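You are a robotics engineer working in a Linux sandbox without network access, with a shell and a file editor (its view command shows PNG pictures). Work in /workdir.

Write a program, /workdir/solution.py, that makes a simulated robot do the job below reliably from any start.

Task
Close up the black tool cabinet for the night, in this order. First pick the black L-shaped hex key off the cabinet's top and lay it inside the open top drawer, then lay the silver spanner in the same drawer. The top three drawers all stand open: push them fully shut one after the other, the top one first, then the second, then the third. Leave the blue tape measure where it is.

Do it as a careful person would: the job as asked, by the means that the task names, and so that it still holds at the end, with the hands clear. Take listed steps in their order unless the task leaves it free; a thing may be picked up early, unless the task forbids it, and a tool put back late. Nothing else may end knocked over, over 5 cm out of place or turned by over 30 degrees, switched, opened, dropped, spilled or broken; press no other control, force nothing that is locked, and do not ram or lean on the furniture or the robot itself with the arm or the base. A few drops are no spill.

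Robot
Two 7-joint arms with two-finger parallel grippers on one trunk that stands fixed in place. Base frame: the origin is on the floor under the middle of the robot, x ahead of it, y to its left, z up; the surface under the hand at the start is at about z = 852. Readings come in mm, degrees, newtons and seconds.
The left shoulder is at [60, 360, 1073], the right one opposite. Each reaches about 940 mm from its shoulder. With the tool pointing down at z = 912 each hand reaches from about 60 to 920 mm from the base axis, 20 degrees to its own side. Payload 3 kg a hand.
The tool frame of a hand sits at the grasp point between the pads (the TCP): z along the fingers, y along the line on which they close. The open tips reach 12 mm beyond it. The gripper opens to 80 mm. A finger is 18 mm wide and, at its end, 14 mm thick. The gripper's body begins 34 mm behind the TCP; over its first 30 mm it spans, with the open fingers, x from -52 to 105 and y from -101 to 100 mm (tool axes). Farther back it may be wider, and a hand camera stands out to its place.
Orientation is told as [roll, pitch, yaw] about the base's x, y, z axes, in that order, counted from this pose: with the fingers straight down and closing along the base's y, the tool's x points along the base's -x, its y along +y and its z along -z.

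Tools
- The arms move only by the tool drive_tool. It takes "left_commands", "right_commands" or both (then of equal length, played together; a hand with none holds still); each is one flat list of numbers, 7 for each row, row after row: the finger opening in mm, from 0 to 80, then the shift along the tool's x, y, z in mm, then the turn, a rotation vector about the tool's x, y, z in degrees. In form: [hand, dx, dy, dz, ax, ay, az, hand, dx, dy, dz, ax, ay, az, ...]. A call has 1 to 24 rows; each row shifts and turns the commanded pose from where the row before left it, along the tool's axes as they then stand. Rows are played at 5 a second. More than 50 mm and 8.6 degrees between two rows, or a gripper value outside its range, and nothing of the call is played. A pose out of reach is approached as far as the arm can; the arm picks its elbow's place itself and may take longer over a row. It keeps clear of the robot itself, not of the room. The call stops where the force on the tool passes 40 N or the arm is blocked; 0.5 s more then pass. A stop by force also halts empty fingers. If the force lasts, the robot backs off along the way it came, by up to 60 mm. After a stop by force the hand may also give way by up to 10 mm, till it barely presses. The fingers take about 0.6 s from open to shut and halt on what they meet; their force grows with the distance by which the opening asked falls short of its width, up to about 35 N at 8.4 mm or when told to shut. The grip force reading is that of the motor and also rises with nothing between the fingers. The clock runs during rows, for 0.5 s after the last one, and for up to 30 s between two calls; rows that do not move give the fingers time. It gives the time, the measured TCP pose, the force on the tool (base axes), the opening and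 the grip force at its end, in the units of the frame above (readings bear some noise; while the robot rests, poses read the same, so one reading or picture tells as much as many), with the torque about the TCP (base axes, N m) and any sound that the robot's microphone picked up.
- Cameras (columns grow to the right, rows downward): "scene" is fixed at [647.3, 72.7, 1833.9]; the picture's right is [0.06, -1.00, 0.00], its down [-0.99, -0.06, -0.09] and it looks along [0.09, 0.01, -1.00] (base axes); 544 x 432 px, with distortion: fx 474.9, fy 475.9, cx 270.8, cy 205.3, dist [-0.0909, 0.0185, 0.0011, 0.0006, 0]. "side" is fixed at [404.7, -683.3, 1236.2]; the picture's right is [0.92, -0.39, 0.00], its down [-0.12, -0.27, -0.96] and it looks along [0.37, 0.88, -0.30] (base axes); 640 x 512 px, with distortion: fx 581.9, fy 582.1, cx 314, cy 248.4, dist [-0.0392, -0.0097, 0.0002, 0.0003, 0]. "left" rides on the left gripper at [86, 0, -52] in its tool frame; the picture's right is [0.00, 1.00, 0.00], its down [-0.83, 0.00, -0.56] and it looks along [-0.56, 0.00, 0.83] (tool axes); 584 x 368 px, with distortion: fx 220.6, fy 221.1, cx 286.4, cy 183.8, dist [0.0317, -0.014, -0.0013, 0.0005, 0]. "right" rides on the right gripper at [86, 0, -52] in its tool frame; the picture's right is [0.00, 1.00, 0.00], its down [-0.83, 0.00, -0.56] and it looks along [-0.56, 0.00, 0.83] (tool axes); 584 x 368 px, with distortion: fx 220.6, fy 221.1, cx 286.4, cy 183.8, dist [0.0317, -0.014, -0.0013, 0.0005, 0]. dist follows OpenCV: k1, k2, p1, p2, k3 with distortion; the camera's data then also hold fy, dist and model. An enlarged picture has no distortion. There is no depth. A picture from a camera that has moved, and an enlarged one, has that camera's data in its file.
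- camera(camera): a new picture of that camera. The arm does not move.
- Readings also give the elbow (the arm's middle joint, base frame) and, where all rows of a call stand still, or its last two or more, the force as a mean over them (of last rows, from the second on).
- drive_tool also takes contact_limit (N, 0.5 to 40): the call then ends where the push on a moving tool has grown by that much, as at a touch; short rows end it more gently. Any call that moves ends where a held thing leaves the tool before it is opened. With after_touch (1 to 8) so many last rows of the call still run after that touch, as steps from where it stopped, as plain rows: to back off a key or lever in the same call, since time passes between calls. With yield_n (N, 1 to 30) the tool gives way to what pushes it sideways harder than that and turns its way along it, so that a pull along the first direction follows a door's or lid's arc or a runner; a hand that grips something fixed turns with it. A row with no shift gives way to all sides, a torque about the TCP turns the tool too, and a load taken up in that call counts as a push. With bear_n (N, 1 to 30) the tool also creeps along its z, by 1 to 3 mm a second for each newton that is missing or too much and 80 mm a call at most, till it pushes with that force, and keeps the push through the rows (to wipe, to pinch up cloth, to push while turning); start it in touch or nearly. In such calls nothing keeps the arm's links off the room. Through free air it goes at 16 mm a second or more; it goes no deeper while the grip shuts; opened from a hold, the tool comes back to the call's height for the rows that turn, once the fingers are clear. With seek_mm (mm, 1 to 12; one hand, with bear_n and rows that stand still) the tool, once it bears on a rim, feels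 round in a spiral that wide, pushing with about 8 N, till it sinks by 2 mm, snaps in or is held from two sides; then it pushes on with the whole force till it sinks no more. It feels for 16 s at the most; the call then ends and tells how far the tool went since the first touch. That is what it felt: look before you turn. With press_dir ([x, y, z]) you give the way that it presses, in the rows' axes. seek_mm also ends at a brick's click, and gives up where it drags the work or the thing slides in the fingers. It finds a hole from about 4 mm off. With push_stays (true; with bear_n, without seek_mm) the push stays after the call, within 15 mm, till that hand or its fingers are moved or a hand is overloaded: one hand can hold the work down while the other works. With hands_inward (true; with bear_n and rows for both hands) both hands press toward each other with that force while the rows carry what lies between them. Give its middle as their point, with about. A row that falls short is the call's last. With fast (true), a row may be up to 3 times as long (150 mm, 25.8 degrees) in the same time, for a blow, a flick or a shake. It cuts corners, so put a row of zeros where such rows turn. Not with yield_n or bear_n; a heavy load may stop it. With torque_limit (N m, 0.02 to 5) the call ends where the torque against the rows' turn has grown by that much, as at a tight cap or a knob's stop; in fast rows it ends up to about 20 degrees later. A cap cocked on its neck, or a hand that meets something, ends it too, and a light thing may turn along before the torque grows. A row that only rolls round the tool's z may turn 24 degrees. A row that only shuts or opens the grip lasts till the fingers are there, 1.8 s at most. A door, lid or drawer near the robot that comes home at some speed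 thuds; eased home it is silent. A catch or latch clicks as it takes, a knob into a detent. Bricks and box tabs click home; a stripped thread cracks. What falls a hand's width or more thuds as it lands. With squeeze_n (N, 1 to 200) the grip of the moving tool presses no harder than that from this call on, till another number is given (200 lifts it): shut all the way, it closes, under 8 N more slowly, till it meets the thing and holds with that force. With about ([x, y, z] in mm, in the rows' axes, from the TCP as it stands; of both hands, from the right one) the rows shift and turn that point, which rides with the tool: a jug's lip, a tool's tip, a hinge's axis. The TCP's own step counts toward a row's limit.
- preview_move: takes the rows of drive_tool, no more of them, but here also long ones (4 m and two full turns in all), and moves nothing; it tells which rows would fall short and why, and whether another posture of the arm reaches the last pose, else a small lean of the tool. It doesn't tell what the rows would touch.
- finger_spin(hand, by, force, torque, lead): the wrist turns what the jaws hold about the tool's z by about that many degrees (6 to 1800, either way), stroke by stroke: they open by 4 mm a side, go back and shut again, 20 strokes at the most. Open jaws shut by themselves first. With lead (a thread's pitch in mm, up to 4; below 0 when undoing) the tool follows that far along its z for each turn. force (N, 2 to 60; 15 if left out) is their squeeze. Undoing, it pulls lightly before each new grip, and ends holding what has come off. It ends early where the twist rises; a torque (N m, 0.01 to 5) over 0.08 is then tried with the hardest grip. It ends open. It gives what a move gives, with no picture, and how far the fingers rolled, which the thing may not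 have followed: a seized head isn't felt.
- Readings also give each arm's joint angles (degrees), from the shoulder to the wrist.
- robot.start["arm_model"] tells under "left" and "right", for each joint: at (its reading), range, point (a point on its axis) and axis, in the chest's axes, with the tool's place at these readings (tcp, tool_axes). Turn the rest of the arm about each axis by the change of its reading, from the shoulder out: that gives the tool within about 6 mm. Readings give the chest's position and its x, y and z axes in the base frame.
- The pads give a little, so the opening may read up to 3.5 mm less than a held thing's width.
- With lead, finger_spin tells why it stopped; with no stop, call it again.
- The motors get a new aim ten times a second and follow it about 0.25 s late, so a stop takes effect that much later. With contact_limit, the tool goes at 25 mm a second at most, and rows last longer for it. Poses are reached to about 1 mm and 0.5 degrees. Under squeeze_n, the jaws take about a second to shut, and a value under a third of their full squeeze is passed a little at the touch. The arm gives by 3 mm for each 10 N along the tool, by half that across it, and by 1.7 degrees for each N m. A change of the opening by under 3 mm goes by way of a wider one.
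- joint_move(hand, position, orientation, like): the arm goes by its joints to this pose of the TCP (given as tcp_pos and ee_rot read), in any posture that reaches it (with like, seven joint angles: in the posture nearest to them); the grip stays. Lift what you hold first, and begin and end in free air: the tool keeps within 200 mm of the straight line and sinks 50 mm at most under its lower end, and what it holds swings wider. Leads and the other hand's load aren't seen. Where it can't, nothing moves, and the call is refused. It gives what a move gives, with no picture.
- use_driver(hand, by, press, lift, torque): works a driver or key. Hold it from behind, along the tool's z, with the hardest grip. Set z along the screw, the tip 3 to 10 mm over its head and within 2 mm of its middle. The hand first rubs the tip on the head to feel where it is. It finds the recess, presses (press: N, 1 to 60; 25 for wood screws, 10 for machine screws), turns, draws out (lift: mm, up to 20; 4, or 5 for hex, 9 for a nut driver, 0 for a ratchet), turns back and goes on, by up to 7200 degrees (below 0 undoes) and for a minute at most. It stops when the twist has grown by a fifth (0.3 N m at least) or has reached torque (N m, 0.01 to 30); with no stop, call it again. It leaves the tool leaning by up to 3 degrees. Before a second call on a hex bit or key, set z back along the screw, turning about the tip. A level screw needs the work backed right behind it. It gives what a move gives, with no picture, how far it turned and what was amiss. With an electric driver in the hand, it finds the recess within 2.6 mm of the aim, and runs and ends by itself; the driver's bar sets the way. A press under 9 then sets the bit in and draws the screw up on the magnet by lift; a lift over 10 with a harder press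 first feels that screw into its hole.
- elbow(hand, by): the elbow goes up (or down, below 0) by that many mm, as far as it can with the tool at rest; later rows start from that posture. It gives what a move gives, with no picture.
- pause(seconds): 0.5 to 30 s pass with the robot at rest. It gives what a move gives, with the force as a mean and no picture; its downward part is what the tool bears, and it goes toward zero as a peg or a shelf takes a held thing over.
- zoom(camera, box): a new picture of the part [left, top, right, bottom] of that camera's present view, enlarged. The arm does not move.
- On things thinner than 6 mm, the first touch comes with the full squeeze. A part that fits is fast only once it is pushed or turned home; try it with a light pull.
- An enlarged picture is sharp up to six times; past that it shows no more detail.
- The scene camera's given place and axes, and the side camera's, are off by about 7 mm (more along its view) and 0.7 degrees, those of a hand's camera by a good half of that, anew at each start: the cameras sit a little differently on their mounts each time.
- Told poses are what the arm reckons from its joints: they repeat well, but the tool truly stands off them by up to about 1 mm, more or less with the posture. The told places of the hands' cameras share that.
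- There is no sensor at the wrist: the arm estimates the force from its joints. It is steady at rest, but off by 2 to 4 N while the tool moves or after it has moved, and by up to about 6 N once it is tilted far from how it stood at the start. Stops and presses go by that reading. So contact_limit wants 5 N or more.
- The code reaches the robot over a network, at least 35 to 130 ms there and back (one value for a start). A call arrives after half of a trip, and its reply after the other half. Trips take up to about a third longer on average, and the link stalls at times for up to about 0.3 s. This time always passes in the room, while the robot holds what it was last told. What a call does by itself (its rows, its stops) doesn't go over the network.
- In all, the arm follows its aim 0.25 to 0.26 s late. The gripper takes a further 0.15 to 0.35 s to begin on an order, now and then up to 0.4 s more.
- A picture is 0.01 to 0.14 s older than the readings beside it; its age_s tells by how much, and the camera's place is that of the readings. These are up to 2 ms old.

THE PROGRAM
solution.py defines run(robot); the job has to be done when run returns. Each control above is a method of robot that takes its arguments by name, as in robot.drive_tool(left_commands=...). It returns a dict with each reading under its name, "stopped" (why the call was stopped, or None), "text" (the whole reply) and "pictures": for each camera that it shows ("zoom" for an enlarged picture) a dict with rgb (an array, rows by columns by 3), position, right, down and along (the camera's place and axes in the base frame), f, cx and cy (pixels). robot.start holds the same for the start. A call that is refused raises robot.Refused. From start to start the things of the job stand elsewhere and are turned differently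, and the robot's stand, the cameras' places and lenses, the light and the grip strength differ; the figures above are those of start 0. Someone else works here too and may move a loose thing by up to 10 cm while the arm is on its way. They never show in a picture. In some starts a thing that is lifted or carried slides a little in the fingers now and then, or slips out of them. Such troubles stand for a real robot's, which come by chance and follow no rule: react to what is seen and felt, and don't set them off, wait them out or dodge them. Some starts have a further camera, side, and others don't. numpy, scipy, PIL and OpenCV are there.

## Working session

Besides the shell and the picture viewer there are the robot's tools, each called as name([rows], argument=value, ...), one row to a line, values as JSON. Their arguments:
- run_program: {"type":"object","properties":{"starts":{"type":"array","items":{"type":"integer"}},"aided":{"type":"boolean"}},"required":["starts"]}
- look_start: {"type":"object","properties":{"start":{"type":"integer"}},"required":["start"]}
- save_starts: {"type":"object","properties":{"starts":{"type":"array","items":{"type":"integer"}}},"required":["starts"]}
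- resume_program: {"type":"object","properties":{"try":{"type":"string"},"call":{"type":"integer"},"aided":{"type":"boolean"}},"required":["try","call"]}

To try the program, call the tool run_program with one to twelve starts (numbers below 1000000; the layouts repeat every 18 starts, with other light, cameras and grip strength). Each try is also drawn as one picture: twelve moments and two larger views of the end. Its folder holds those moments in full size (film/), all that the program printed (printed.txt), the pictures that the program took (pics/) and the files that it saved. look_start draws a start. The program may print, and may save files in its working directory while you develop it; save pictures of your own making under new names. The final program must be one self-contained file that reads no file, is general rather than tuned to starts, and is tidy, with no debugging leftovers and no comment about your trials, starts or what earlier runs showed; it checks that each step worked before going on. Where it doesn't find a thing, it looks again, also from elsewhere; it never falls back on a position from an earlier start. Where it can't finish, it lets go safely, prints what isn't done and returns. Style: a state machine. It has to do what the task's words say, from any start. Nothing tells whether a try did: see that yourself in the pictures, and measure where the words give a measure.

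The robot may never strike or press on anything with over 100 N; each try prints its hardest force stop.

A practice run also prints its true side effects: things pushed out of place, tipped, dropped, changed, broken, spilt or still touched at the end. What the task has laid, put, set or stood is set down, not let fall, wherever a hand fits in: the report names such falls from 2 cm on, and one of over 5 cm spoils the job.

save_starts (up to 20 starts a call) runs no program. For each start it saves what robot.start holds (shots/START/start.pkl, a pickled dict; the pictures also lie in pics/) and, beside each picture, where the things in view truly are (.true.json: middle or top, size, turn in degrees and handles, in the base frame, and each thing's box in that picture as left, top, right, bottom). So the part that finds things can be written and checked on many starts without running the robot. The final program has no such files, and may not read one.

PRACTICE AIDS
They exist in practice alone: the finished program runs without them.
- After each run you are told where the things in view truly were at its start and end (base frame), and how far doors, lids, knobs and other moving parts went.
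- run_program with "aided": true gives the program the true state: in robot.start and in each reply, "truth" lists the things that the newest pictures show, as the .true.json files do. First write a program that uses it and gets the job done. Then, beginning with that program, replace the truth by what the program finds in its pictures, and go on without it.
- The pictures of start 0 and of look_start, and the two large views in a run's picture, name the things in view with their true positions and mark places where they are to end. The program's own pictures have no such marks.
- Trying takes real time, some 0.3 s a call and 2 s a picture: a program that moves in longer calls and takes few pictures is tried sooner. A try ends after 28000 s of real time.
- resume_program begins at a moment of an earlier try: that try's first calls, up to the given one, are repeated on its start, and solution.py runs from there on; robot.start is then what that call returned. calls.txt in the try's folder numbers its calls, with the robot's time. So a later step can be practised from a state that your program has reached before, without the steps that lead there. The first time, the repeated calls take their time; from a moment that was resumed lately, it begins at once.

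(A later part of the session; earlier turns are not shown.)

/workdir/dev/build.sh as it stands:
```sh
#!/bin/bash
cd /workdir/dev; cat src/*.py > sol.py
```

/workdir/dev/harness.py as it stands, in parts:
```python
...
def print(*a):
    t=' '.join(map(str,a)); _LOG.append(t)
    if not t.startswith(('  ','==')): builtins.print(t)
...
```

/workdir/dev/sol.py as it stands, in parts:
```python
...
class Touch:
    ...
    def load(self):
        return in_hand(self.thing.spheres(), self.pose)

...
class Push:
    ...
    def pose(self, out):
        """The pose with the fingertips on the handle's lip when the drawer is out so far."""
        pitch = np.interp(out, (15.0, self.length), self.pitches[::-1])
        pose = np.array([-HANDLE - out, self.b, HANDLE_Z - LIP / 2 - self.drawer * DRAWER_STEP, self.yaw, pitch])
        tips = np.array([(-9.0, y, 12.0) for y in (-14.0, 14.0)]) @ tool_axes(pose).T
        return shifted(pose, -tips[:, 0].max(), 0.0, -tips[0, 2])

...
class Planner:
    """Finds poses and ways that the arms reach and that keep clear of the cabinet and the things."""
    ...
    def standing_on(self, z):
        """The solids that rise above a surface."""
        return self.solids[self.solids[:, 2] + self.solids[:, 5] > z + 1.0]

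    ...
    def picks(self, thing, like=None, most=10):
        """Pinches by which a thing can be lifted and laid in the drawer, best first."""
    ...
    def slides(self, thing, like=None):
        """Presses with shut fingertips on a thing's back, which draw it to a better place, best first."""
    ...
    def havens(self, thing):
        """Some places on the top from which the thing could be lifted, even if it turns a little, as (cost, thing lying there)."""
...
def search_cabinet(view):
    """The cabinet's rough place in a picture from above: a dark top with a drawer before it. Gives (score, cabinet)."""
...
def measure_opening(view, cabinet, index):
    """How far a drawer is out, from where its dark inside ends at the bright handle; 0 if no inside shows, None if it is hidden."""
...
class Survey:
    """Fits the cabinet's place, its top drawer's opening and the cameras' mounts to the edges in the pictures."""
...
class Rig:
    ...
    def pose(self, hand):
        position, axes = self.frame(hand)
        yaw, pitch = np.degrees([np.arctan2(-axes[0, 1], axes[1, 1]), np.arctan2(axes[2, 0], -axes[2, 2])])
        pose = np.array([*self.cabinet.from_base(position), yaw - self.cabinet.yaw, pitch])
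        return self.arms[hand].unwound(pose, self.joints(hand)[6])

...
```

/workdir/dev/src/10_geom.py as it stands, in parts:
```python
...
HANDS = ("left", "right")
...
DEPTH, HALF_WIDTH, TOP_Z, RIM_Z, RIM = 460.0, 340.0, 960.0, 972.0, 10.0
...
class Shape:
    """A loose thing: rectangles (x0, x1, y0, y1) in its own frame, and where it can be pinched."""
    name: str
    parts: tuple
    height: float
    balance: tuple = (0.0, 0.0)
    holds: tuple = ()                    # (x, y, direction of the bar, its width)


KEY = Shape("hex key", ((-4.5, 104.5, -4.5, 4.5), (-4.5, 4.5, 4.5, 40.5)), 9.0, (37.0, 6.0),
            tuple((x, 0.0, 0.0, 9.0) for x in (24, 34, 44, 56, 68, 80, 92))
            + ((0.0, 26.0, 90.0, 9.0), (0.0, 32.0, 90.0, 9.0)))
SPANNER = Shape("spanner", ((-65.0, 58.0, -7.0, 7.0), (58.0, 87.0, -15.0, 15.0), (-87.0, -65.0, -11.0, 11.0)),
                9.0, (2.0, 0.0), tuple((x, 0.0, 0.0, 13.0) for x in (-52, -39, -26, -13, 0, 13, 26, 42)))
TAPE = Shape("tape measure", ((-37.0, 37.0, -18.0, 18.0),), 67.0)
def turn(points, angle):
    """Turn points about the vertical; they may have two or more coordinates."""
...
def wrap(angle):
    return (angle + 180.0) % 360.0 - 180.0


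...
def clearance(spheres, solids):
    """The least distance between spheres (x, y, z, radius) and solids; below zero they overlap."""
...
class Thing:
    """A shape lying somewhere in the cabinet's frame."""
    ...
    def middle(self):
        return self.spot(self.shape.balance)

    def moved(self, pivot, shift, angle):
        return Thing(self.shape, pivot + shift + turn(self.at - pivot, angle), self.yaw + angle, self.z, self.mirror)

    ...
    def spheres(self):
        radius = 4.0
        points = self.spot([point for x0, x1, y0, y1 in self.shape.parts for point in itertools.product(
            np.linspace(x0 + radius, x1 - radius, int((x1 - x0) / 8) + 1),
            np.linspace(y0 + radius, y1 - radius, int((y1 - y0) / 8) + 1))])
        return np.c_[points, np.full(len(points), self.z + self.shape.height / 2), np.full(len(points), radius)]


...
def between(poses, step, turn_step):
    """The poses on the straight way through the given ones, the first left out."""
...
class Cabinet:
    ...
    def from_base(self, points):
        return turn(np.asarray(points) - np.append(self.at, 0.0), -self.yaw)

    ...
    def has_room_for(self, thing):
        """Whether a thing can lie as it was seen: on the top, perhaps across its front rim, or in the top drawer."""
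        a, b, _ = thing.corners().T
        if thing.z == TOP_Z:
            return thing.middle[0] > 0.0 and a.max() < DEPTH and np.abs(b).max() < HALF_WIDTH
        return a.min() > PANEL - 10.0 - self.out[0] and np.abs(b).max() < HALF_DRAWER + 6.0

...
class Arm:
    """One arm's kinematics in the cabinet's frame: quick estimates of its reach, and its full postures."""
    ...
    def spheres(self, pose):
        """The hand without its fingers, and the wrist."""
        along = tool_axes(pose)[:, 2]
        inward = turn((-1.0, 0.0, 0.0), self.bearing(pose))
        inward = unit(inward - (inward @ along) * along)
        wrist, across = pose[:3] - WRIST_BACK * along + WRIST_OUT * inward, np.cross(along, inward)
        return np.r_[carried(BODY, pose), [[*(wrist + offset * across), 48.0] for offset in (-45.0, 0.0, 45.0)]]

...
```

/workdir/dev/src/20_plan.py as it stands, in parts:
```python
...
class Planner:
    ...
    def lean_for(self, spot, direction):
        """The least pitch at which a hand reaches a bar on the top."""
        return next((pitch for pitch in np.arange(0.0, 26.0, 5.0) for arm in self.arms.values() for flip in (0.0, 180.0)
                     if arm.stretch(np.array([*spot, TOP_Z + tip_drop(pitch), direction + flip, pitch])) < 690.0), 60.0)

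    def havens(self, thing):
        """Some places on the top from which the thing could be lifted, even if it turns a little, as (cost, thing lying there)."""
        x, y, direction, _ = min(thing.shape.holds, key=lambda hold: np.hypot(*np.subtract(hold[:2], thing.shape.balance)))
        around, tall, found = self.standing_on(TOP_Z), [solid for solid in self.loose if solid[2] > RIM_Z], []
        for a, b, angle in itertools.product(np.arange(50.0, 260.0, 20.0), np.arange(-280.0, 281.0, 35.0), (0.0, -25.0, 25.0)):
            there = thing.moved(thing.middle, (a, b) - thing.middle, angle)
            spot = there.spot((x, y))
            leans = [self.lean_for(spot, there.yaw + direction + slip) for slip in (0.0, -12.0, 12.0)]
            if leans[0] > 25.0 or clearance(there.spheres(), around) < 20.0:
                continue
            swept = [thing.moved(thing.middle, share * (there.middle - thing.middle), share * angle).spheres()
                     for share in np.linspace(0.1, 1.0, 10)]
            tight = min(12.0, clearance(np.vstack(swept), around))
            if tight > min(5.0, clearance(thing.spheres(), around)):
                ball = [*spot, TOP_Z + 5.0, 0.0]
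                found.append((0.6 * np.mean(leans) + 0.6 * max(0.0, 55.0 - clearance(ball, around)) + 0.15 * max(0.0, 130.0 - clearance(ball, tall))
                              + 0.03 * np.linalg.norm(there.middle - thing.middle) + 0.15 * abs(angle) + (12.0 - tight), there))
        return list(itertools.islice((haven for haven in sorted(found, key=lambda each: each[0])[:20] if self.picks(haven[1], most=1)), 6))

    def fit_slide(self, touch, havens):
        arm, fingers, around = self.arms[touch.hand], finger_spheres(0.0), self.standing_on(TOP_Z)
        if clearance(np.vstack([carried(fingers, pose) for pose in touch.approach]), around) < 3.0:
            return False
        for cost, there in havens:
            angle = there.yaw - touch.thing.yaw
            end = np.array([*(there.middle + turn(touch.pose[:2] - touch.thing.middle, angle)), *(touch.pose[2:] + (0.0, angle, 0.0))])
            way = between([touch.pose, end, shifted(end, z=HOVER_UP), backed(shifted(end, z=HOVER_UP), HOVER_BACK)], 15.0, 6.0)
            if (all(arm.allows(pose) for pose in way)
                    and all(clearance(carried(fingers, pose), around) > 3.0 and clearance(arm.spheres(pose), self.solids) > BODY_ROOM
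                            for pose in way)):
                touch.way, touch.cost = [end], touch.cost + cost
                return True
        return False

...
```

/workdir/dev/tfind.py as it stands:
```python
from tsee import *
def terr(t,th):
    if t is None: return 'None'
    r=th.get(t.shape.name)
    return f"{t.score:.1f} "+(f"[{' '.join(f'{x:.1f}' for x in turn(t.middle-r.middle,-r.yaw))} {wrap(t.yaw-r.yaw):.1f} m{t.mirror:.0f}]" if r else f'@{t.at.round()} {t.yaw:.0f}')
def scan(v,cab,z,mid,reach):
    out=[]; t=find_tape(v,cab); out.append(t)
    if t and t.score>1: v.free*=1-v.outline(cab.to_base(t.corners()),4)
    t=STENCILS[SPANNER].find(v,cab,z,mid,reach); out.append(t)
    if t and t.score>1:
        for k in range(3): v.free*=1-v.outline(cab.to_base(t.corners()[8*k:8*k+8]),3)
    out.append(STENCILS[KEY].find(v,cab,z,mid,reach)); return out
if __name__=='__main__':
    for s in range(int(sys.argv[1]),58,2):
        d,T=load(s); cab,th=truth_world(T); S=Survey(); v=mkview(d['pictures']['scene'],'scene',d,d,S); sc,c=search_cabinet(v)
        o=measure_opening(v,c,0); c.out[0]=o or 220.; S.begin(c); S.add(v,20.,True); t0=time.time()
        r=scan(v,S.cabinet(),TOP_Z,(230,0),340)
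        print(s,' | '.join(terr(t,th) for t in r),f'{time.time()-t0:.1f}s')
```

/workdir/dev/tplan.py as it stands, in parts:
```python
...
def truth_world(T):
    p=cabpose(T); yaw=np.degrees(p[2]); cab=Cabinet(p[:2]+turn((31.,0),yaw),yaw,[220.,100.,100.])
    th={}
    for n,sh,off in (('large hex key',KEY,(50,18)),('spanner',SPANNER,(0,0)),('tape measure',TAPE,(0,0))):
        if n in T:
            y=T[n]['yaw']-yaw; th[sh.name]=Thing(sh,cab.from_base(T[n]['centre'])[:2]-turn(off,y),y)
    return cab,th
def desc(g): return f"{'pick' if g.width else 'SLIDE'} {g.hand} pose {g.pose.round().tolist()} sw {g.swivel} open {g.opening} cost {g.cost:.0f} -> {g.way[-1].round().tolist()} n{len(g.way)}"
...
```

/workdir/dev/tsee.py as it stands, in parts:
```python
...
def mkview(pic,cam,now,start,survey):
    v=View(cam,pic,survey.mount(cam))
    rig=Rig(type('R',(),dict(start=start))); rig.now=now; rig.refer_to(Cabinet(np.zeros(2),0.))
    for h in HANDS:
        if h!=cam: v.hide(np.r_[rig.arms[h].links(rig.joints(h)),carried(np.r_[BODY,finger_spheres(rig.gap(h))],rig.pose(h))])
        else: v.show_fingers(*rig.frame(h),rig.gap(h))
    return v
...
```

```bash
cd /workdir/dev && python3 - <<'E'
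p='src/10_geom.py'; s=open(p).read()
s=s.replace("return thing.middle[0] > 0.0 and a.max() < DEPTH and","return thing.middle[0] > -8.0 and 36.0 < a.max() < DEPTH and")
open(p,'w').write(s)
E
./build.sh; cat > tmove.py <<'E'
from tplan import *
import pickle
part=int(sys.argv[1]); N=int(sys.argv[2]); fails=[]
for s in range(part,18,2):
    d,T=load(s); cab,th0=truth_world(T); arms={h:Arm(h,d,cab) for h in HANDS}; rng=np.random.default_rng(s); line=''
    if 'tape measure' not in th0:
        print('no tape',s)
    for k in range(N):
        n=('hex key','spanner')[k%2]; mv=n if k%4<2 or k%8>5 or 'tape measure' not in th0 else 'tape measure'; th=dict(th0)
        while True:
            t=th0[mv].moved(th0[mv].middle,turn((rng.uniform(50,100),0),rng.uniform(0,360)),rng.uniform(-20,20))
            P=Planner(cab,arms,[x for kk,x in th0.items() if kk!=mv])
            if 0<t.middle[0]<DEPTH and abs(t.middle[1])<HALF_WIDTH and clearance(t.spheres()*(1,1,0,1)+(0,0,965,0),P.standing_on(TOP_Z))>5: break
        th[mv]=t; others=[x for kk,x in th.items() if kk!=n and not (n=='spanner' and kk=='hex key')]; t=th[n]; failed=[]; seq=''
        for step in range(5):
            P=Planner(cab,arms,others,failed); g=P.picks(t,most=1)
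            if g: seq+='P'; break
            g=P.slides(t)
            if not g: seq+='X'; break
            g=g[0]; seq+='s'; failed.append(g); e=g.way[0]; t=t.moved(g.pose[:2],e[:2]-g.pose[:2]+rng.normal(size=2)*2,e[3]-g.pose[3]+rng.normal()*8)
        line+=' '+seq
        if not seq.endswith('P'): fails.append((s,n,t,others)); print('   FAIL',s,n,mv,seq,t.middle.round(),round(wrap(t.yaw)),[(o.shape.name,o.middle.round().tolist()) for o in others],flush=True)
    print(s,line,flush=True)
pickle.dump(fails,open(f'fails{part}.pkl','wb'))
E
(timeout 560 python3 tmove.py 0 16 > o0.txt 2>&1 & timeout 560 python3 tmove.py 1 16 > o1.txt 2>&1; wait); cat o0.txt o1.txt
```

```text
0  P sP P sP P P P sP P P P sP P sP P sP
no tape 2
   FAIL 2 spanner spanner X [305. 120.] -7 []
2  P P P sP P X P P P P P sP P P P P
   FAIL 4 spanner spanner X [265. -59.] -36 [('tape measure', [222.0, 50.0])]
4  P sP P sP P P P sP P X P sP P P P sP
no tape 6
6  P P P P P P P P P P P P P P P P
no tape 8
8  P sP P P P sP P sP P sP P sP P P P P
no tape 10
   FAIL 10 spanner spanner X [239. -70.] -60 []
10  P sP P sP P ssP P sP P X P sP P sP P sP
no tape 12
12  P P P sP P sP P sP P P P P P P P P
14  P P P P P sP P sP P P P P P sP P sP
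no tape 16
   FAIL 16 spanner spanner X [ 249. -107.] 114 []
   FAIL 16 hex key hex key X [229. 102.] -93 [('spanner', [178.0, -144.0])]
   FAIL 16 spanner spanner X [ 241. -114.] 125 []
   FAIL 16 spanner spanner X [261. -92.] 91 []
16  P sP sP sP sP X sP sP X X P sP sP X P sP
no tape 1
1  P P P sP P sP P P P P P sP P P P P
no tape 3
   FAIL 3 spanner spanner X [164. -19.] 120 []
   FAIL 3 spanner spanner X [  99. -123.] 94 []
   FAIL 3 spanner spanner X [ 131. -118.] 122 []
3  P sP P X sP ssP sP sP P X sP sP P sP P X
5  P P P P P P P P P P P P P P P P
no tape 7
7  P P P P P P P P P P sP P P P sP P
no tape 9
9  P sP P sP sP sP P sP P sP P sP sP P P P
no tape 11
11  P P P P P P P sP P sP P sP P sP P sP
   FAIL 13 hex key hex key X [323.  60.] 30 [('spanner', [108.0, -161.0]), ('tape measure', [251.0, -89.0])]
   FAIL 13 hex key hex key X [335. 100.] 36 [('spanner', [108.0, -161.0]), ('tape measure', [251.0, -89.0])]
13  X P sP P P P X P sP P sP P sP P P P
no tape 15
15  P P P sP P sP sP P sP P P sP P P P sP
no tape 17
17  P P P P P P P P P P P P P P P P
```

```bash
cd /workdir/dev && cat > tfail.py <<'E'
from tplan import *
import pickle
for s,n,t,others in pickle.load(open('fails0.pkl','rb'))+pickle.load(open('fails1.pkl','rb')):
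    d,T=load(s); cab,th0=truth_world(T); arms={h:Arm(h,d,cab) for h in HANDS}
    t=Thing(KEY if n=='hex key' else SPANNER,t.at,t.yaw)
    P=Planner(cab,arms,others); S=t.spheres()
    near={h:round(np.linalg.norm(S[:,:2]-a.shoulder[:2],axis=1).min()) for h,a in arms.items()}
    mid={h:round(np.linalg.norm(t.middle-a.shoulder[:2])) for h,a in arms.items()}
    g=P.slides(t)
    print(s,n,t.middle.round(),round(wrap(t.yaw)),'near',near,'mid',mid,'havens',len(P.havens(t)),g and desc(g[0]))
E
python3 tfail.py
```

```text
2 spanner [305. 120.] -7 near {'left': 901, 'right': 923} mid {'left': 985, 'right': 999} havens 6 []
4 spanner [265. -59.] -36 near {'left': 893, 'right': 882} mid {'left': 978, 'right': 934} havens 6 []
10 spanner [239. -70.] -60 near {'left': 952, 'right': 914} mid {'left': 1027, 'right': 939} havens 6 []
16 spanner [ 249. -107.] 114 near {'left': 961, 'right': 932} mid {'left': 1030, 'right': 952} havens 6 []
16 hex key [229. 102.] -93 near {'left': 920, 'right': 974} mid {'left': 934, 'right': 1010} havens 6 []
16 spanner [ 241. -114.] 125 near {'left': 950, 'right': 909} mid {'left': 1026, 'right': 943} havens 6 []
16 spanner [261. -92.] 91 near {'left': 990, 'right': 944} mid {'left': 1035, 'right': 968} havens 6 []
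3 spanner [164. -19.] 120 near {'left': 890, 'right': 926} mid {'left': 961, 'right': 947} havens 3 []
3 spanner [  99. -123.] 94 near {'left': 897, 'right': 832} mid {'left': 950, 'right': 852} havens 1 []
3 spanner [ 131. -118.] 122 near {'left': 899, 'right': 854} mid {'left': 974, 'right': 883} havens 3 []
13 hex key [323.  60.] 30 near {'left': 926, 'right': 1014} mid {'left': 974, 'right': 1053} havens 6 []
13 hex key [335. 100.] 36 near {'left': 929, 'right': 1041} mid {'left': 977, 'right': 1082} havens 6 []
```

```bash
cd /workdir/dev && cat > tfail2.py <<'E'
from tplan import *
import pickle
from collections import Counter
for s,n,t,others in pickle.load(open('fails0.pkl','rb'))+pickle.load(open('fails1.pkl','rb')):
    if s!=3: continue
    d,T=load(s); cab,th0=truth_world(T); arms={h:Arm(h,d,cab) for h in HANDS}
    print(cab, {h:a.shoulder.round() for h,a in arms.items()}, {k:(v.middle.round(),round(v.yaw)) for k,v in th0.items()})
    t=Thing(KEY if n=='hex key' else SPANNER,t.at,t.yaw)
    P=Planner(cab,arms,others); C=Counter()
    for nm in('fit_body','fit_slide','fit_elbow','fit_fingers','fit_carry'):
        def f(touch,*a,m=getattr(P,nm),nm=nm): r=m(touch,*a); C[(nm,touch.hand,bool(touch.width),r)]+=1; return r
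        setattr(P,nm,f)
    print([(round(c),h.middle.round().tolist(),round(h.yaw)) for c,h in P.havens(t)]); print(C); C.clear()
    P.slides(t); print({k:v for k,v in C.items() if not k[2]})
E
python3 tfail2.py; ls shots ../shots | head -5
```

```text
Cabinet(at=array([779.,   0.]), yaw=np.float64(0.0), out=[220.0, 100.0, 100.0]) {'left': array([-719.,  360., 1073.]), 'right': array([-719., -360., 1073.])} {'hex key': (array([157., 263.]), 133), 'spanner': (array([ 77., -36.]), 112)}
[(28, [90.0, 210.0], 120), (33, [110.0, 210.0], 145), (34, [110.0, 245.0], 145)]
Counter({('fit_body', 'left', True, True): 3, ('fit_fingers', 'left', True, True): 3, ('fit_carry', 'left', True, True): 3, ('fit_elbow', 'left', True, True): 3})
{}
Cabinet(at=array([779.,   0.]), yaw=np.float64(0.0), out=[220.0, 100.0, 100.0]) {'left': array([-719.,  360., 1073.]), 'right': array([-719., -360., 1073.])} {'hex key': (array([157., 263.]), 133), 'spanner': (array([ 77., -36.]), 112)}
[(35, [90.0, 210.0], 119)]
Counter({('fit_body', 'left', True, True): 1, ('fit_fingers', 'left', True, True): 1, ('fit_carry', 'left', True, True): 1, ('fit_elbow', 'left', True, True): 1})
{('fit_body', 'right', False, True): 140, ('fit_slide', 'right', False, False): 140, ('fit_body', 'right', False, False): 9}
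Cabinet(at=array([779.,   0.]), yaw=np.float64(0.0), out=[220.0, 100.0, 100.0]) {'left': array([-719.,  360., 1073.]), 'right': array([-719., -360., 1073.])} {'hex key': (array([157., 263.]), 133), 'spanner': (array([ 77., -36.]), 112)}
[(31, [90.0, 210.0], 122), (36, [110.0, 210.0], 147), (36, [110.0, 245.0], 147)]
Counter({('fit_body', 'left', True, True): 3, ('fit_fingers', 'left', True, True): 3, ('fit_carry', 'left', True, True): 3, ('fit_elbow', 'left', True, True): 3})
{('fit_body', 'right', False, True): 63, ('fit_slide', 'right', False, False): 63, ('fit_body', 'right', False, False): 3}
../shots:
0
1
10
11ls: cannot access 'shots': No such file or directory
```

View /workdir/runs/007_start3/film.png

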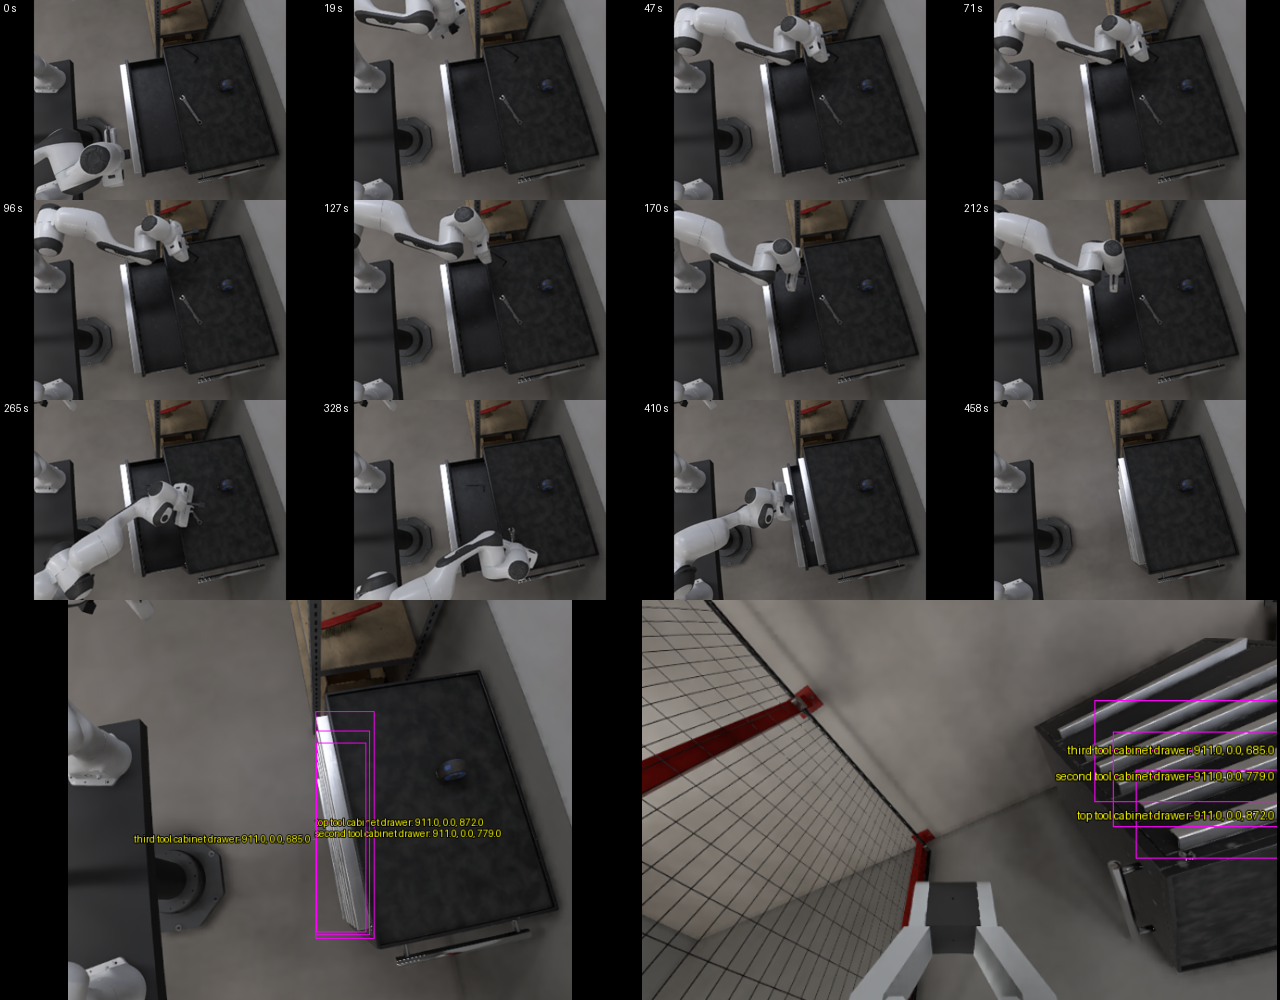

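```bash
cd /workdir/dev && python3 - <<'E'
p='src/10_geom.py'; s=open(p).read()
s=s.replace('''    """A loose thing: rectangles (x0, x1, y0, y1) in its own frame, and where it can be pinched."""''','''    """A loose thing: rectangles (x0, x1, y0, y1) in its own frame, and where the fingers can get at it."""''')
s=s.replace("tuple((x, 0.0, 0.0, 9.0) for x in (24, 34, 44, 56, 68, 80, 92))","tuple((x, 0.0, 0.0, 9.0) for x in (4, 24, 34, 44, 56, 68, 80, 94))")
s=s.replace("tuple((x, 0.0, 0.0, 13.0) for x in (-52, -39, -26, -13, 0, 13, 26, 42)))","tuple((x, 0.0, 0.0, 13.0) for x in (-68, -52, -39, -26, -13, 0, 13, 26, 42, 64)))")
open(p,'w').write(s)
p='src/20_plan.py'; s=open(p).read()
s=s.replace("direction + flip, pitch])) < 690.0), 60.0)","direction + flip, pitch])) < 700.0), 60.0)")
s=s.replace("itertools.product(np.arange(50.0, 260.0, 20.0), np.arange(-280.0, 281.0, 35.0), (0.0, -25.0, 25.0)):","itertools.product(np.arange(45.0, 260.0, 20.0), np.arange(-280.0, 281.0, 35.0), np.arange(-44.0, 45.0, 22.0)):")
s=s.replace("clearance(there.spheres(), around) < 20.0:","clearance(there.spheres(), around) < 16.0:")
s=s.replace("+ 0.15 * abs(angle) + (12.0 - tight), there))","+ 0.008 * angle ** 2 + (12.0 - tight), there))")
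old=s[s.index("        for cost, there in havens:\n"):s.index("            way = between([touch.pose, end, shifted")]
s=s.replace(old,'''        middle = touch.thing.middle
        for share, (cost, there) in itertools.product((1.0, 0.6, 0.3), havens):
            shift, angle = share * (there.middle - middle), share * (there.yaw - touch.thing.yaw)
            end = np.array([*(middle + shift + turn(touch.pose[:2] - middle, angle)), *(touch.pose[2:] + (0.0, angle, 0.0))])
''')
s=s.replace("touch.way, touch.cost = [end], touch.cost + cost\n","touch.way, touch.cost = [end], touch.cost + cost + 100.0 * (1.0 - share)\n")
s=s.replace("    def fit_slide(self, touch, havens):\n",'''    def fit_slide(self, touch, havens):
        """Give a press its way to the best haven that it reaches, else a part of such a way."""
''')
open(p,'w').write(s)
E
./build.sh; time python3 tfail.py; (timeout 500 python3 tmove.py 0 16 > o0.txt 2>&1 & timeout 500 python3 tmove.py 1 16 > o1.txt 2>&1; wait); cat o0.txt o1.txt | grep -v "no tape"
```

```text
2 spanner [305. 120.] -7 near {'left': 901, 'right': 923} mid {'left': 985, 'right': 999} havens 6 SLIDE left pose [233.0, 130.0, 984.0, -202.0, 48.0] sw 0.0 open 0.0 cost 107 -> [125.0, 204.0, 984.0, -202.0, 48.0] n1
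4 spanner [265. -59.] -36 near {'left': 893, 'right': 882} mid {'left': 978, 'right': 934} havens 6 SLIDE right pose [208.0, -18.0, 984.0, 204.0, 40.0] sw 0.0 open 0.0 cost 67 -> [47.0, -29.0, 984.0, 204.0, 40.0] n1
10 spanner [239. -70.] -60 near {'left': 952, 'right': 914} mid {'left': 1027, 'right': 939} havens 6 SLIDE right pose [201.0, -10.0, 984.0, 195.0, 48.0] sw 0.0 open 0.0 cost 123 -> [109.0, -52.0, 984.0, 195.0, 48.0] n1
16 spanner [ 249. -107.] 114 near {'left': 961, 'right': 932} mid {'left': 1030, 'right': 952} havens 6 []
16 hex key [229. 102.] -93 near {'left': 920, 'right': 974} mid {'left': 934, 'right': 1010} havens 6 SLIDE left pose [222.0, 135.0, 984.0, -183.0, 48.0] sw 30.0 open 0.0 cost 78 -> [98.0, 278.0, 984.0, -183.0, 48.0] n1
16 spanner [ 241. -114.] 125 near {'left': 950, 'right': 909} mid {'left': 1026, 'right': 943} havens 6 SLIDE right pose [203.0, -64.0, 984.0, 200.0, 48.0] sw 0.0 open 0.0 cost 124 -> [110.0, -51.0, 984.0, 186.0, 48.0] n1
16 spanner [261. -92.] 91 near {'left': 990, 'right': 944} mid {'left': 1035, 'right': 968} havens 6 []
3 spanner [164. -19.] 120 near {'left': 890, 'right': 926} mid {'left': 961, 'right': 947} havens 6 SLIDE left pose [130.0, 35.0, 984.0, -195.0, 48.0] sw 0.0 open 0.0 cost 143 -> [106.0, 104.0, 984.0, -195.0, 48.0] n1
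3 spanner [  99. -123.] 94 near {'left': 897, 'right': 832} mid {'left': 950, 'right': 852} havens 6 SLIDE right pose [99.0, -124.0, 984.0, 154.0, 40.0] sw 0.0 open 0.0 cost 40 -> [64.0, -211.0, 984.0, 132.0, 40.0] n1
3 spanner [ 131. -118.] 122 near {'left': 899, 'right': 854} mid {'left': 974, 'right': 883} havens 6 SLIDE right pose [129.0, -119.0, 984.0, 167.0, 48.0] sw 0.0 open 0.0 cost 54 -> [104.0, -212.0, 984.0, 189.0, 48.0] n1
13 hex key [323.  60.] 30 near {'left': 926, 'right': 1014} mid {'left': 974, 'right': 1053} havens 6 []
13 hex key [335. 100.] 36 near {'left': 929, 'right': 1041} mid {'left': 977, 'right': 1082} havens 6 []
0  P sP P sP P P P sP P P P sP P sP P sP
2  P P P sP P sP P P P sP P P P P P sP
4  P sP P sP P P P sP P sP P sP P P P P
6  P P P P P P P P P P P P P P P P
8  P sP P P P sP P sP P sP P sP P P P P
10  P sP P sP P sP P sP P ssP P sP P sP P sP
12  P P P sP P sP P sP P P P P P P P P
14  P P P P P sP P sP P P P P P sP P sP
   FAIL 16 spanner spanner X [ 249. -107.] 114 []
   FAIL 16 spanner spanner X [261. -92.] 91 []
16  P sP sP sP sP X sP sP sP P P sP P X P sP
1  P P P sP P sP P P P P P sP P P P P
3  P sP P ssP sP sP P sP sP ssP sP sP P sP sP sP
5  P P P P P P P P P P P P P P P P
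7  P P P P P P P P P P sP P P P sP P
9  P sP P sP sP sP P sP P sP P sP sP P P P
11  P P P P P P P sP P sP P sP P sP P sP
   FAIL 13 hex key hex key X [323.  60.] 30 [('spanner', [108.0, -161.0]), ('tape measure', [251.0, -89.0])]
   FAIL 13 hex key hex key X [335. 100.] 36 [('spanner', [108.0, -161.0]), ('tape measure', [251.0, -89.0])]
13  X P sP P P P X P sP P sP P sP P P P
15  P P P sP P sP sP P sP P P sP P P P sP
17  P P P P P P P P P P P P P P P P
real	0m38.598s
user	0m38.679s
sys	0m0.072s
```

```bash
cd /workdir/dev && cat tsee.py | head -30; cat > t8.py <<'E'
from tfind import *
for s in range(int(sys.argv[1]),18,2):
    d,T=load(s); cab,th=truth_world(T); S=Survey(); o=[]
    for cam in ('left','right','side'):
        if cam not in d['pictures']: continue
        v=mkview(d['pictures'][cam],cam if cam!='side' else 'scene',d,d,S); sc,c=search_cabinet(v); r=measure_opening(v,c,0)
        o.append(f"{cam} {np.round(cab.from_base(v.position)).astype(int)} s{sc:.1f} err{cab.from_base([*c.at,0])[:2].round()} {c.yaw-cab.yaw:.1f} o{r and round(r)}")
    print(s,' | '.join(o))
E
(python3 t8.py 0 > o0.txt & python3 t8.py 1 > o1.txt; wait); cat o0.txt o1.txt
```

```text
from tplan import *
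def mkview(pic,cam,now,start,survey):
    v=View(cam,pic,survey.mount(cam))
    rig=Rig(type('R',(),dict(start=start))); rig.now=now; rig.refer_to(Cabinet(np.zeros(2),0.))
    for h in HANDS:
        if h!=cam: v.hide(np.r_[rig.arms[h].links(rig.joints(h)),carried(np.r_[BODY,finger_spheres(rig.gap(h))],rig.pose(h))])
        else: v.show_fingers(*rig.frame(h),rig.gap(h))
    return v
def cerr(c,cab): return np.r_[cab.from_base([*c.at,0])[:2],c.yaw-cab.yaw,c.out[0]-220].round(1)
if __name__=='__main__':
    M=pickle.load(open('mounts2.pkl','rb'))
    for s in range(int(sys.argv[1]),58,2):
        d,T=load(s); cab,th=truth_world(T); t0=time.time(); S=Survey(); v=mkview(d['pictures']['scene'],'scene',d,d,S); sc,c=search_cabinet(v)
        o=measure_opening(v,c,0); c.out[0]=o or 220.; S.begin(c); S.add(v,20.,True); e0=cerr(S.cabinet(),cab)
        for h in HANDS: S.add(mkview(d["pictures"][h],h,d,d,S),28.,True)
        print(s,f'{sc:.1f}',o and round(o),e0,cerr(S.cabinet(),cab),S.doubt[:4].round(1),[len(m[1]) for m in S.marks],[np.abs(S.mount(h)-M[s,h][0])[:3].max().round(1).item() for h in HANDS],f'{time.time()-t0:.1f}s')
0 left [-169  353 1249] s4.5 err[-11.   4.] 0.0 o213 | right [-306    7 1244] s3.1 err[-7.  6.] -1.5 o215 | side [-776 -269 1236] s3.2 err[-12.  18.] -1.5 o204
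2 left [-266  221 1289] s4.2 err[ 113. -128.] 90.0 o280 | right [-278 -205 1256] s4.8 err[-13.  -8.] 0.0 o206 | side [-108  808 1270] s4.0 err[ 17. -14.] 0.0 o224
4 left [-115  233 1247] s3.6 err[-1. -4.] 1.5 oNone | right [-274 -203 1262] s4.8 err[-13.  -6.] 0.0 o210 | side [-162  751 1277] s3.5 err[  6. -22.] 1.5 o222
6 left [-119  385 1305] s4.4 err[-15.   4.] 0.0 o212 | right [-386  -70 1229] s2.2 err[-8. 15.] -1.5 o209 | side [-230 1191 1165] s1.1 err[-137.  649.] 13.5 o0.0
8 left [-111  352 1255] s4.5 err[-15.   8.] 0.0 o197 | right [-433  -56 1283] s2.6 err[-21.   2.] 0.0 o202 | side [-1258  -946  1583] s5.2 err[ -6. -11.] -1.5 o204
10 left [-323  290 1212] s3.5 err[-9. -4.] 0.0 o211 | right [-347 -205 1270] s4.2 err[ 99. 116.] -90.0 o145 | side [-349 -735 1294] s4.5 err[-21. -28.] 0.0 o205
12 left [-115  249 1267] s3.8 err[ 5. -2.] 0.0 oNone | right [-260 -187 1271] s4.2 err[-19.  -2.] 0.0 o205 | side [-356 -737 1241] s3.0 err[-25. -26.] 0.0 o208
14 left [-154  213 1220] s3.7 err[-13.   0.] 0.0 oNone | right [-280 -200 1234] s4.2 err[-7.  6.] 0.0 o217 | side [-876 1306 1263] s2.6 err[-256.  272.] 52.5 o0.0
16 left [-313  210 1290] s4.5 err[ 105. -126.] 90.0 o147 | right [-259 -250 1214] s3.5 err[-27. -18.] 0.0 o198 | side [-1128  1725  1423] s3.9 err[-57.  78.] 0.0 o314
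1 left [-174  226 1213] s3.7 err[ 9. -2.] 0.0 oNone | right [-290 -241 1204] s3.7 err[-15.  -8.] 0.0 o209 | side [-733 -954 1176] s1.8 err[-351. -363.] -25.5 o100
3 left [-508  656 1197] s2.2 err[-59. 636.] -90.0 o0.0 | right [-359 -198 1212] s3.7 err[-17.   0.] 0.0 o210 | side [-278 1163 1256] s2.7 err[ 19. -24.] 0.0 o230
5 left [-345  219 1202] s1.3 err[113. 449.] -40.5 oNone | right [ -68 -461 1230] s3.5 err[-15. -20.] -1.5 o215 | side [-195  773 1319] s4.2 err[10. 15.] -1.5 o233
7 left [-389   74 1208] s2.0 err[-20. -10.] 1.5 o196 | right [-207 -345 1303] s4.5 err[-9. -4.] -1.5 o206 | side [-1331   780  1556] s4.2 err[-1. 19.] -3.0 o407
9 left [-398  647 1210] s2.9 err[ 29. 642.] -90.0 o0.0 | right [-257 -184 1252] s4.1 err[-13.   6.] 0.0 o207 | side [-511 -658 1326] s4.8 err[-31. -42.] 0.0 o194
11 left [-265  275 1300] s4.2 err[-13.  -6.] 0.0 o217 | right [-204 -166 1242] s4.0 err[-19.   6.] 0.0 o204 | side [-798  903 1207] s1.7 err[-493.  324.] 0.0 o0.0
13 left [-248  276 1245] s3.6 err[-13.  -2.] 0.0 o208 | right [-137 -301 1223] s3.3 err[5. 4.] 0.0 oNone | side [-286  703 1313] s4.3 err[-13.  40.] 0.0 o207
15 left [-219  285 1203] s2.8 err[-75.  -6.] 0.0 o142 | right [-246 -230 1293] s4.5 err[-23.  -3.] 1.5 o208 | side [-1164 -1051  1442] s2.2 err[  51. -366.] 90.0 o71
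17 left [-374   58 1226] s2.2 err[ -2. -15.] 1.5 o215 | right [ -99 -362 1272] s4.3 err[-9.  8.] 0.0 o212 | side [-934  654 1285] s3.6 err[-32.  32.] -1.5 o386
```

```bash
cd /workdir/runs && for d in 007* 008* 009*; do echo -n "$d: "; python3 - $d <<'E'
import re,sys
L=open(sys.argv[1]+'/log.txt').read().split('\n'); out=[]
for i,l in enumerate(L):
    if 'PUSH' in l and '[' in l:
        a=float(l.split('[')[1].split()[0])
        for m in L[i+1:i+14]:
            if m.startswith('=='): break
            if re.search(r' 22 p\[',m): out.append(f"{a-float(m.split('p[')[1].split()[0]):+.1f} r{(re.findall(r'row (\d+)',m) or ['-'])[0]} F{m.split('F[')[1].split()[0]}{' click' if 'click' in m else ' NOCLICK'}{' thud' if 'thud' in m else ''}")
            elif 'CONTACT' in m or 'heard' in m: out.append('<'+m[-60:]+'>')
print(' | '.join(out))
E
done; grep -h "heard" 009_start12/calls.txt | head -3; sed -n 125,135p 009_start12/log.txt | cut -c1-200; tail -22 009_start12/calls.txt | cut -c1-200
```

```text
007_start0: +1.1 r22 F-2 click | +0.3 r20 F-0 click
007_start1: +0.9 r19 F-2 click | +1.1 r20 F-1 click | +0.9 r21 F-1 click
007_start2: +2.1 r18 F-3 click
007_start3: +0.5 r20 F-2 click | +0.6 r19 F-3 click | +0.9 r21 F-2 click
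007_start4: 007_start5: 008_start10: +0.6 r21 F0 click | +0.7 r20 F-1 click | +0.6 r21 F-7 click
008_start11: +0.3 r21 F-1 click | +0.6 r19 F1 click | +0.5 r19 F-1 click
008_start6: +0.9 r19 F-1 click | +0.8 r20 F-17 click
008_start7: +1.1 r16 F-2 click | +0.9 r19 F-2 click | +1.0 r19 F-12 NOCLICK | +0.7 r19 F-3 NOCLICK | +0.8 r19 F-1 NOCLICK
008_start8: +0.8 r21 F-1 click | +0.7 r21 F-1 click | +0.6 r21 F-1 click
008_start9: +1.6 r19 F-2 click | +1.7 r19 F-5 click | +1.9 r19 F0 click
009_start12: +1.0 r20 F1 click | +1.0 r21 F-1 click
009_start13: +1.3 r21 F1 click | +1.3 r19 F1 click | +1.3 r20 F1 click
009_start14: +0.6 r21 F1 click | +0.8 r20 F0 click | +0.5 r19 F-1 click
009_start15: +1.5 r19 F-1 click | +1.3 r20 F-4 click
009_start16: +1.6 r20 F-0 click | +1.9 r19 F1 click | +2.2 r20 F-1 click
009_start17: +1.9 r16 F1 click | +1.4 r19 F-0 click
  #101 t147 l J p[-306.6 211.1 1202.5 30.0 -0.1] F[-0 1 1] g0.0 q[37 -28 2 128 1 81 68] dq[-2 -0 2 0 1 0 -1]  
  #102 t148 l J p[-301.4 105.3 1202.9 30.1 -0.1] F[0 3 1] g0.0 q[46 -15 2 115 0 80 78] dq[-2 0 2 -0 0 0 -0]  
  #103 t149 l J p[-296.3 -0.3 1202.3 30.1 -0.1] F[1 0 -0] g0.0 q[48 1 7 98 -0 81 85] dq[-7 0 7 -0 -0 0 0]  
  #104 t150 l J p[-296.3 0.1 1107.3 20.3 -11.6] F[1 1 0] g0.0 q[49 0 9 114 -13 64 84] dq[-9 0 9 0 0 -0 0]  
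  #105 t152 l J p[-296.4 0.1 1011.7 10.2 -23.2] F[1 2 0] g0.0 q[62 4 -2 126 -30 46 90] dq[-1 -0 1 0 0 -0 0]  
  #106 t153 l J p[-296.3 0.3 916.1 -0.0 -35.1] F[1 1 -2] g0.0 q[79 14 -21 131 -58 30 109] dq[-2 -0 2 0 -1 0 1]  
  #109 t164 l 17 p[-67.3 -0.0 917.2 -0.0 -35.0] F[-2 -0 -1] g0.0 q[56 33 -16 104 -40 23 79]   
  #110 t168 l 22 p[-48.0 0.2 917.2 0.1 -34.9] F[0 1 -0] g0.0 q[53 35 -15 100 -38 24 76]  stopped in row 20 (left hand): CONTACT ['heard: click']
  #112 t171 l 6 p[-118.0 0.3 917.1 0.0 -35.0] F[1 2 -2] g0.0 q[62 28 -19 112 -45 22 86]   
== SHUT t172 call113
  #114 pic9 camera scene
126 193.3 s joint_move
127 194.5 s joint_move
128 196.0 s joint_move
129 197.0 s pause
130 197.1 s preview_move
131 202.6 s drive_tool
132 207.3 s drive_tool
133 208.4 s pause
134 210.2 s drive_tool
135 211.2 s pause
136 212.9 s joint_move
137 214.3 s joint_move
138 215.4 s joint_move
139 216.8 s joint_move
140 218.4 s joint_move
141 220.5 s joint_move
142 221.6 s joint_move
143 222.8 s joint_move
144 224.2 s joint_move
145 225.5 s joint_move
146 226.6 s pause
147 226.6 s cameraTraceback (most recent call last):
  File "<stdin>", line 5, in <module>
ValueError: could not convert string to float: ']'
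Traceback (most recent call last):
  File "<stdin>", line 5, in <module>
ValueError: could not convert string to float: ']'
```

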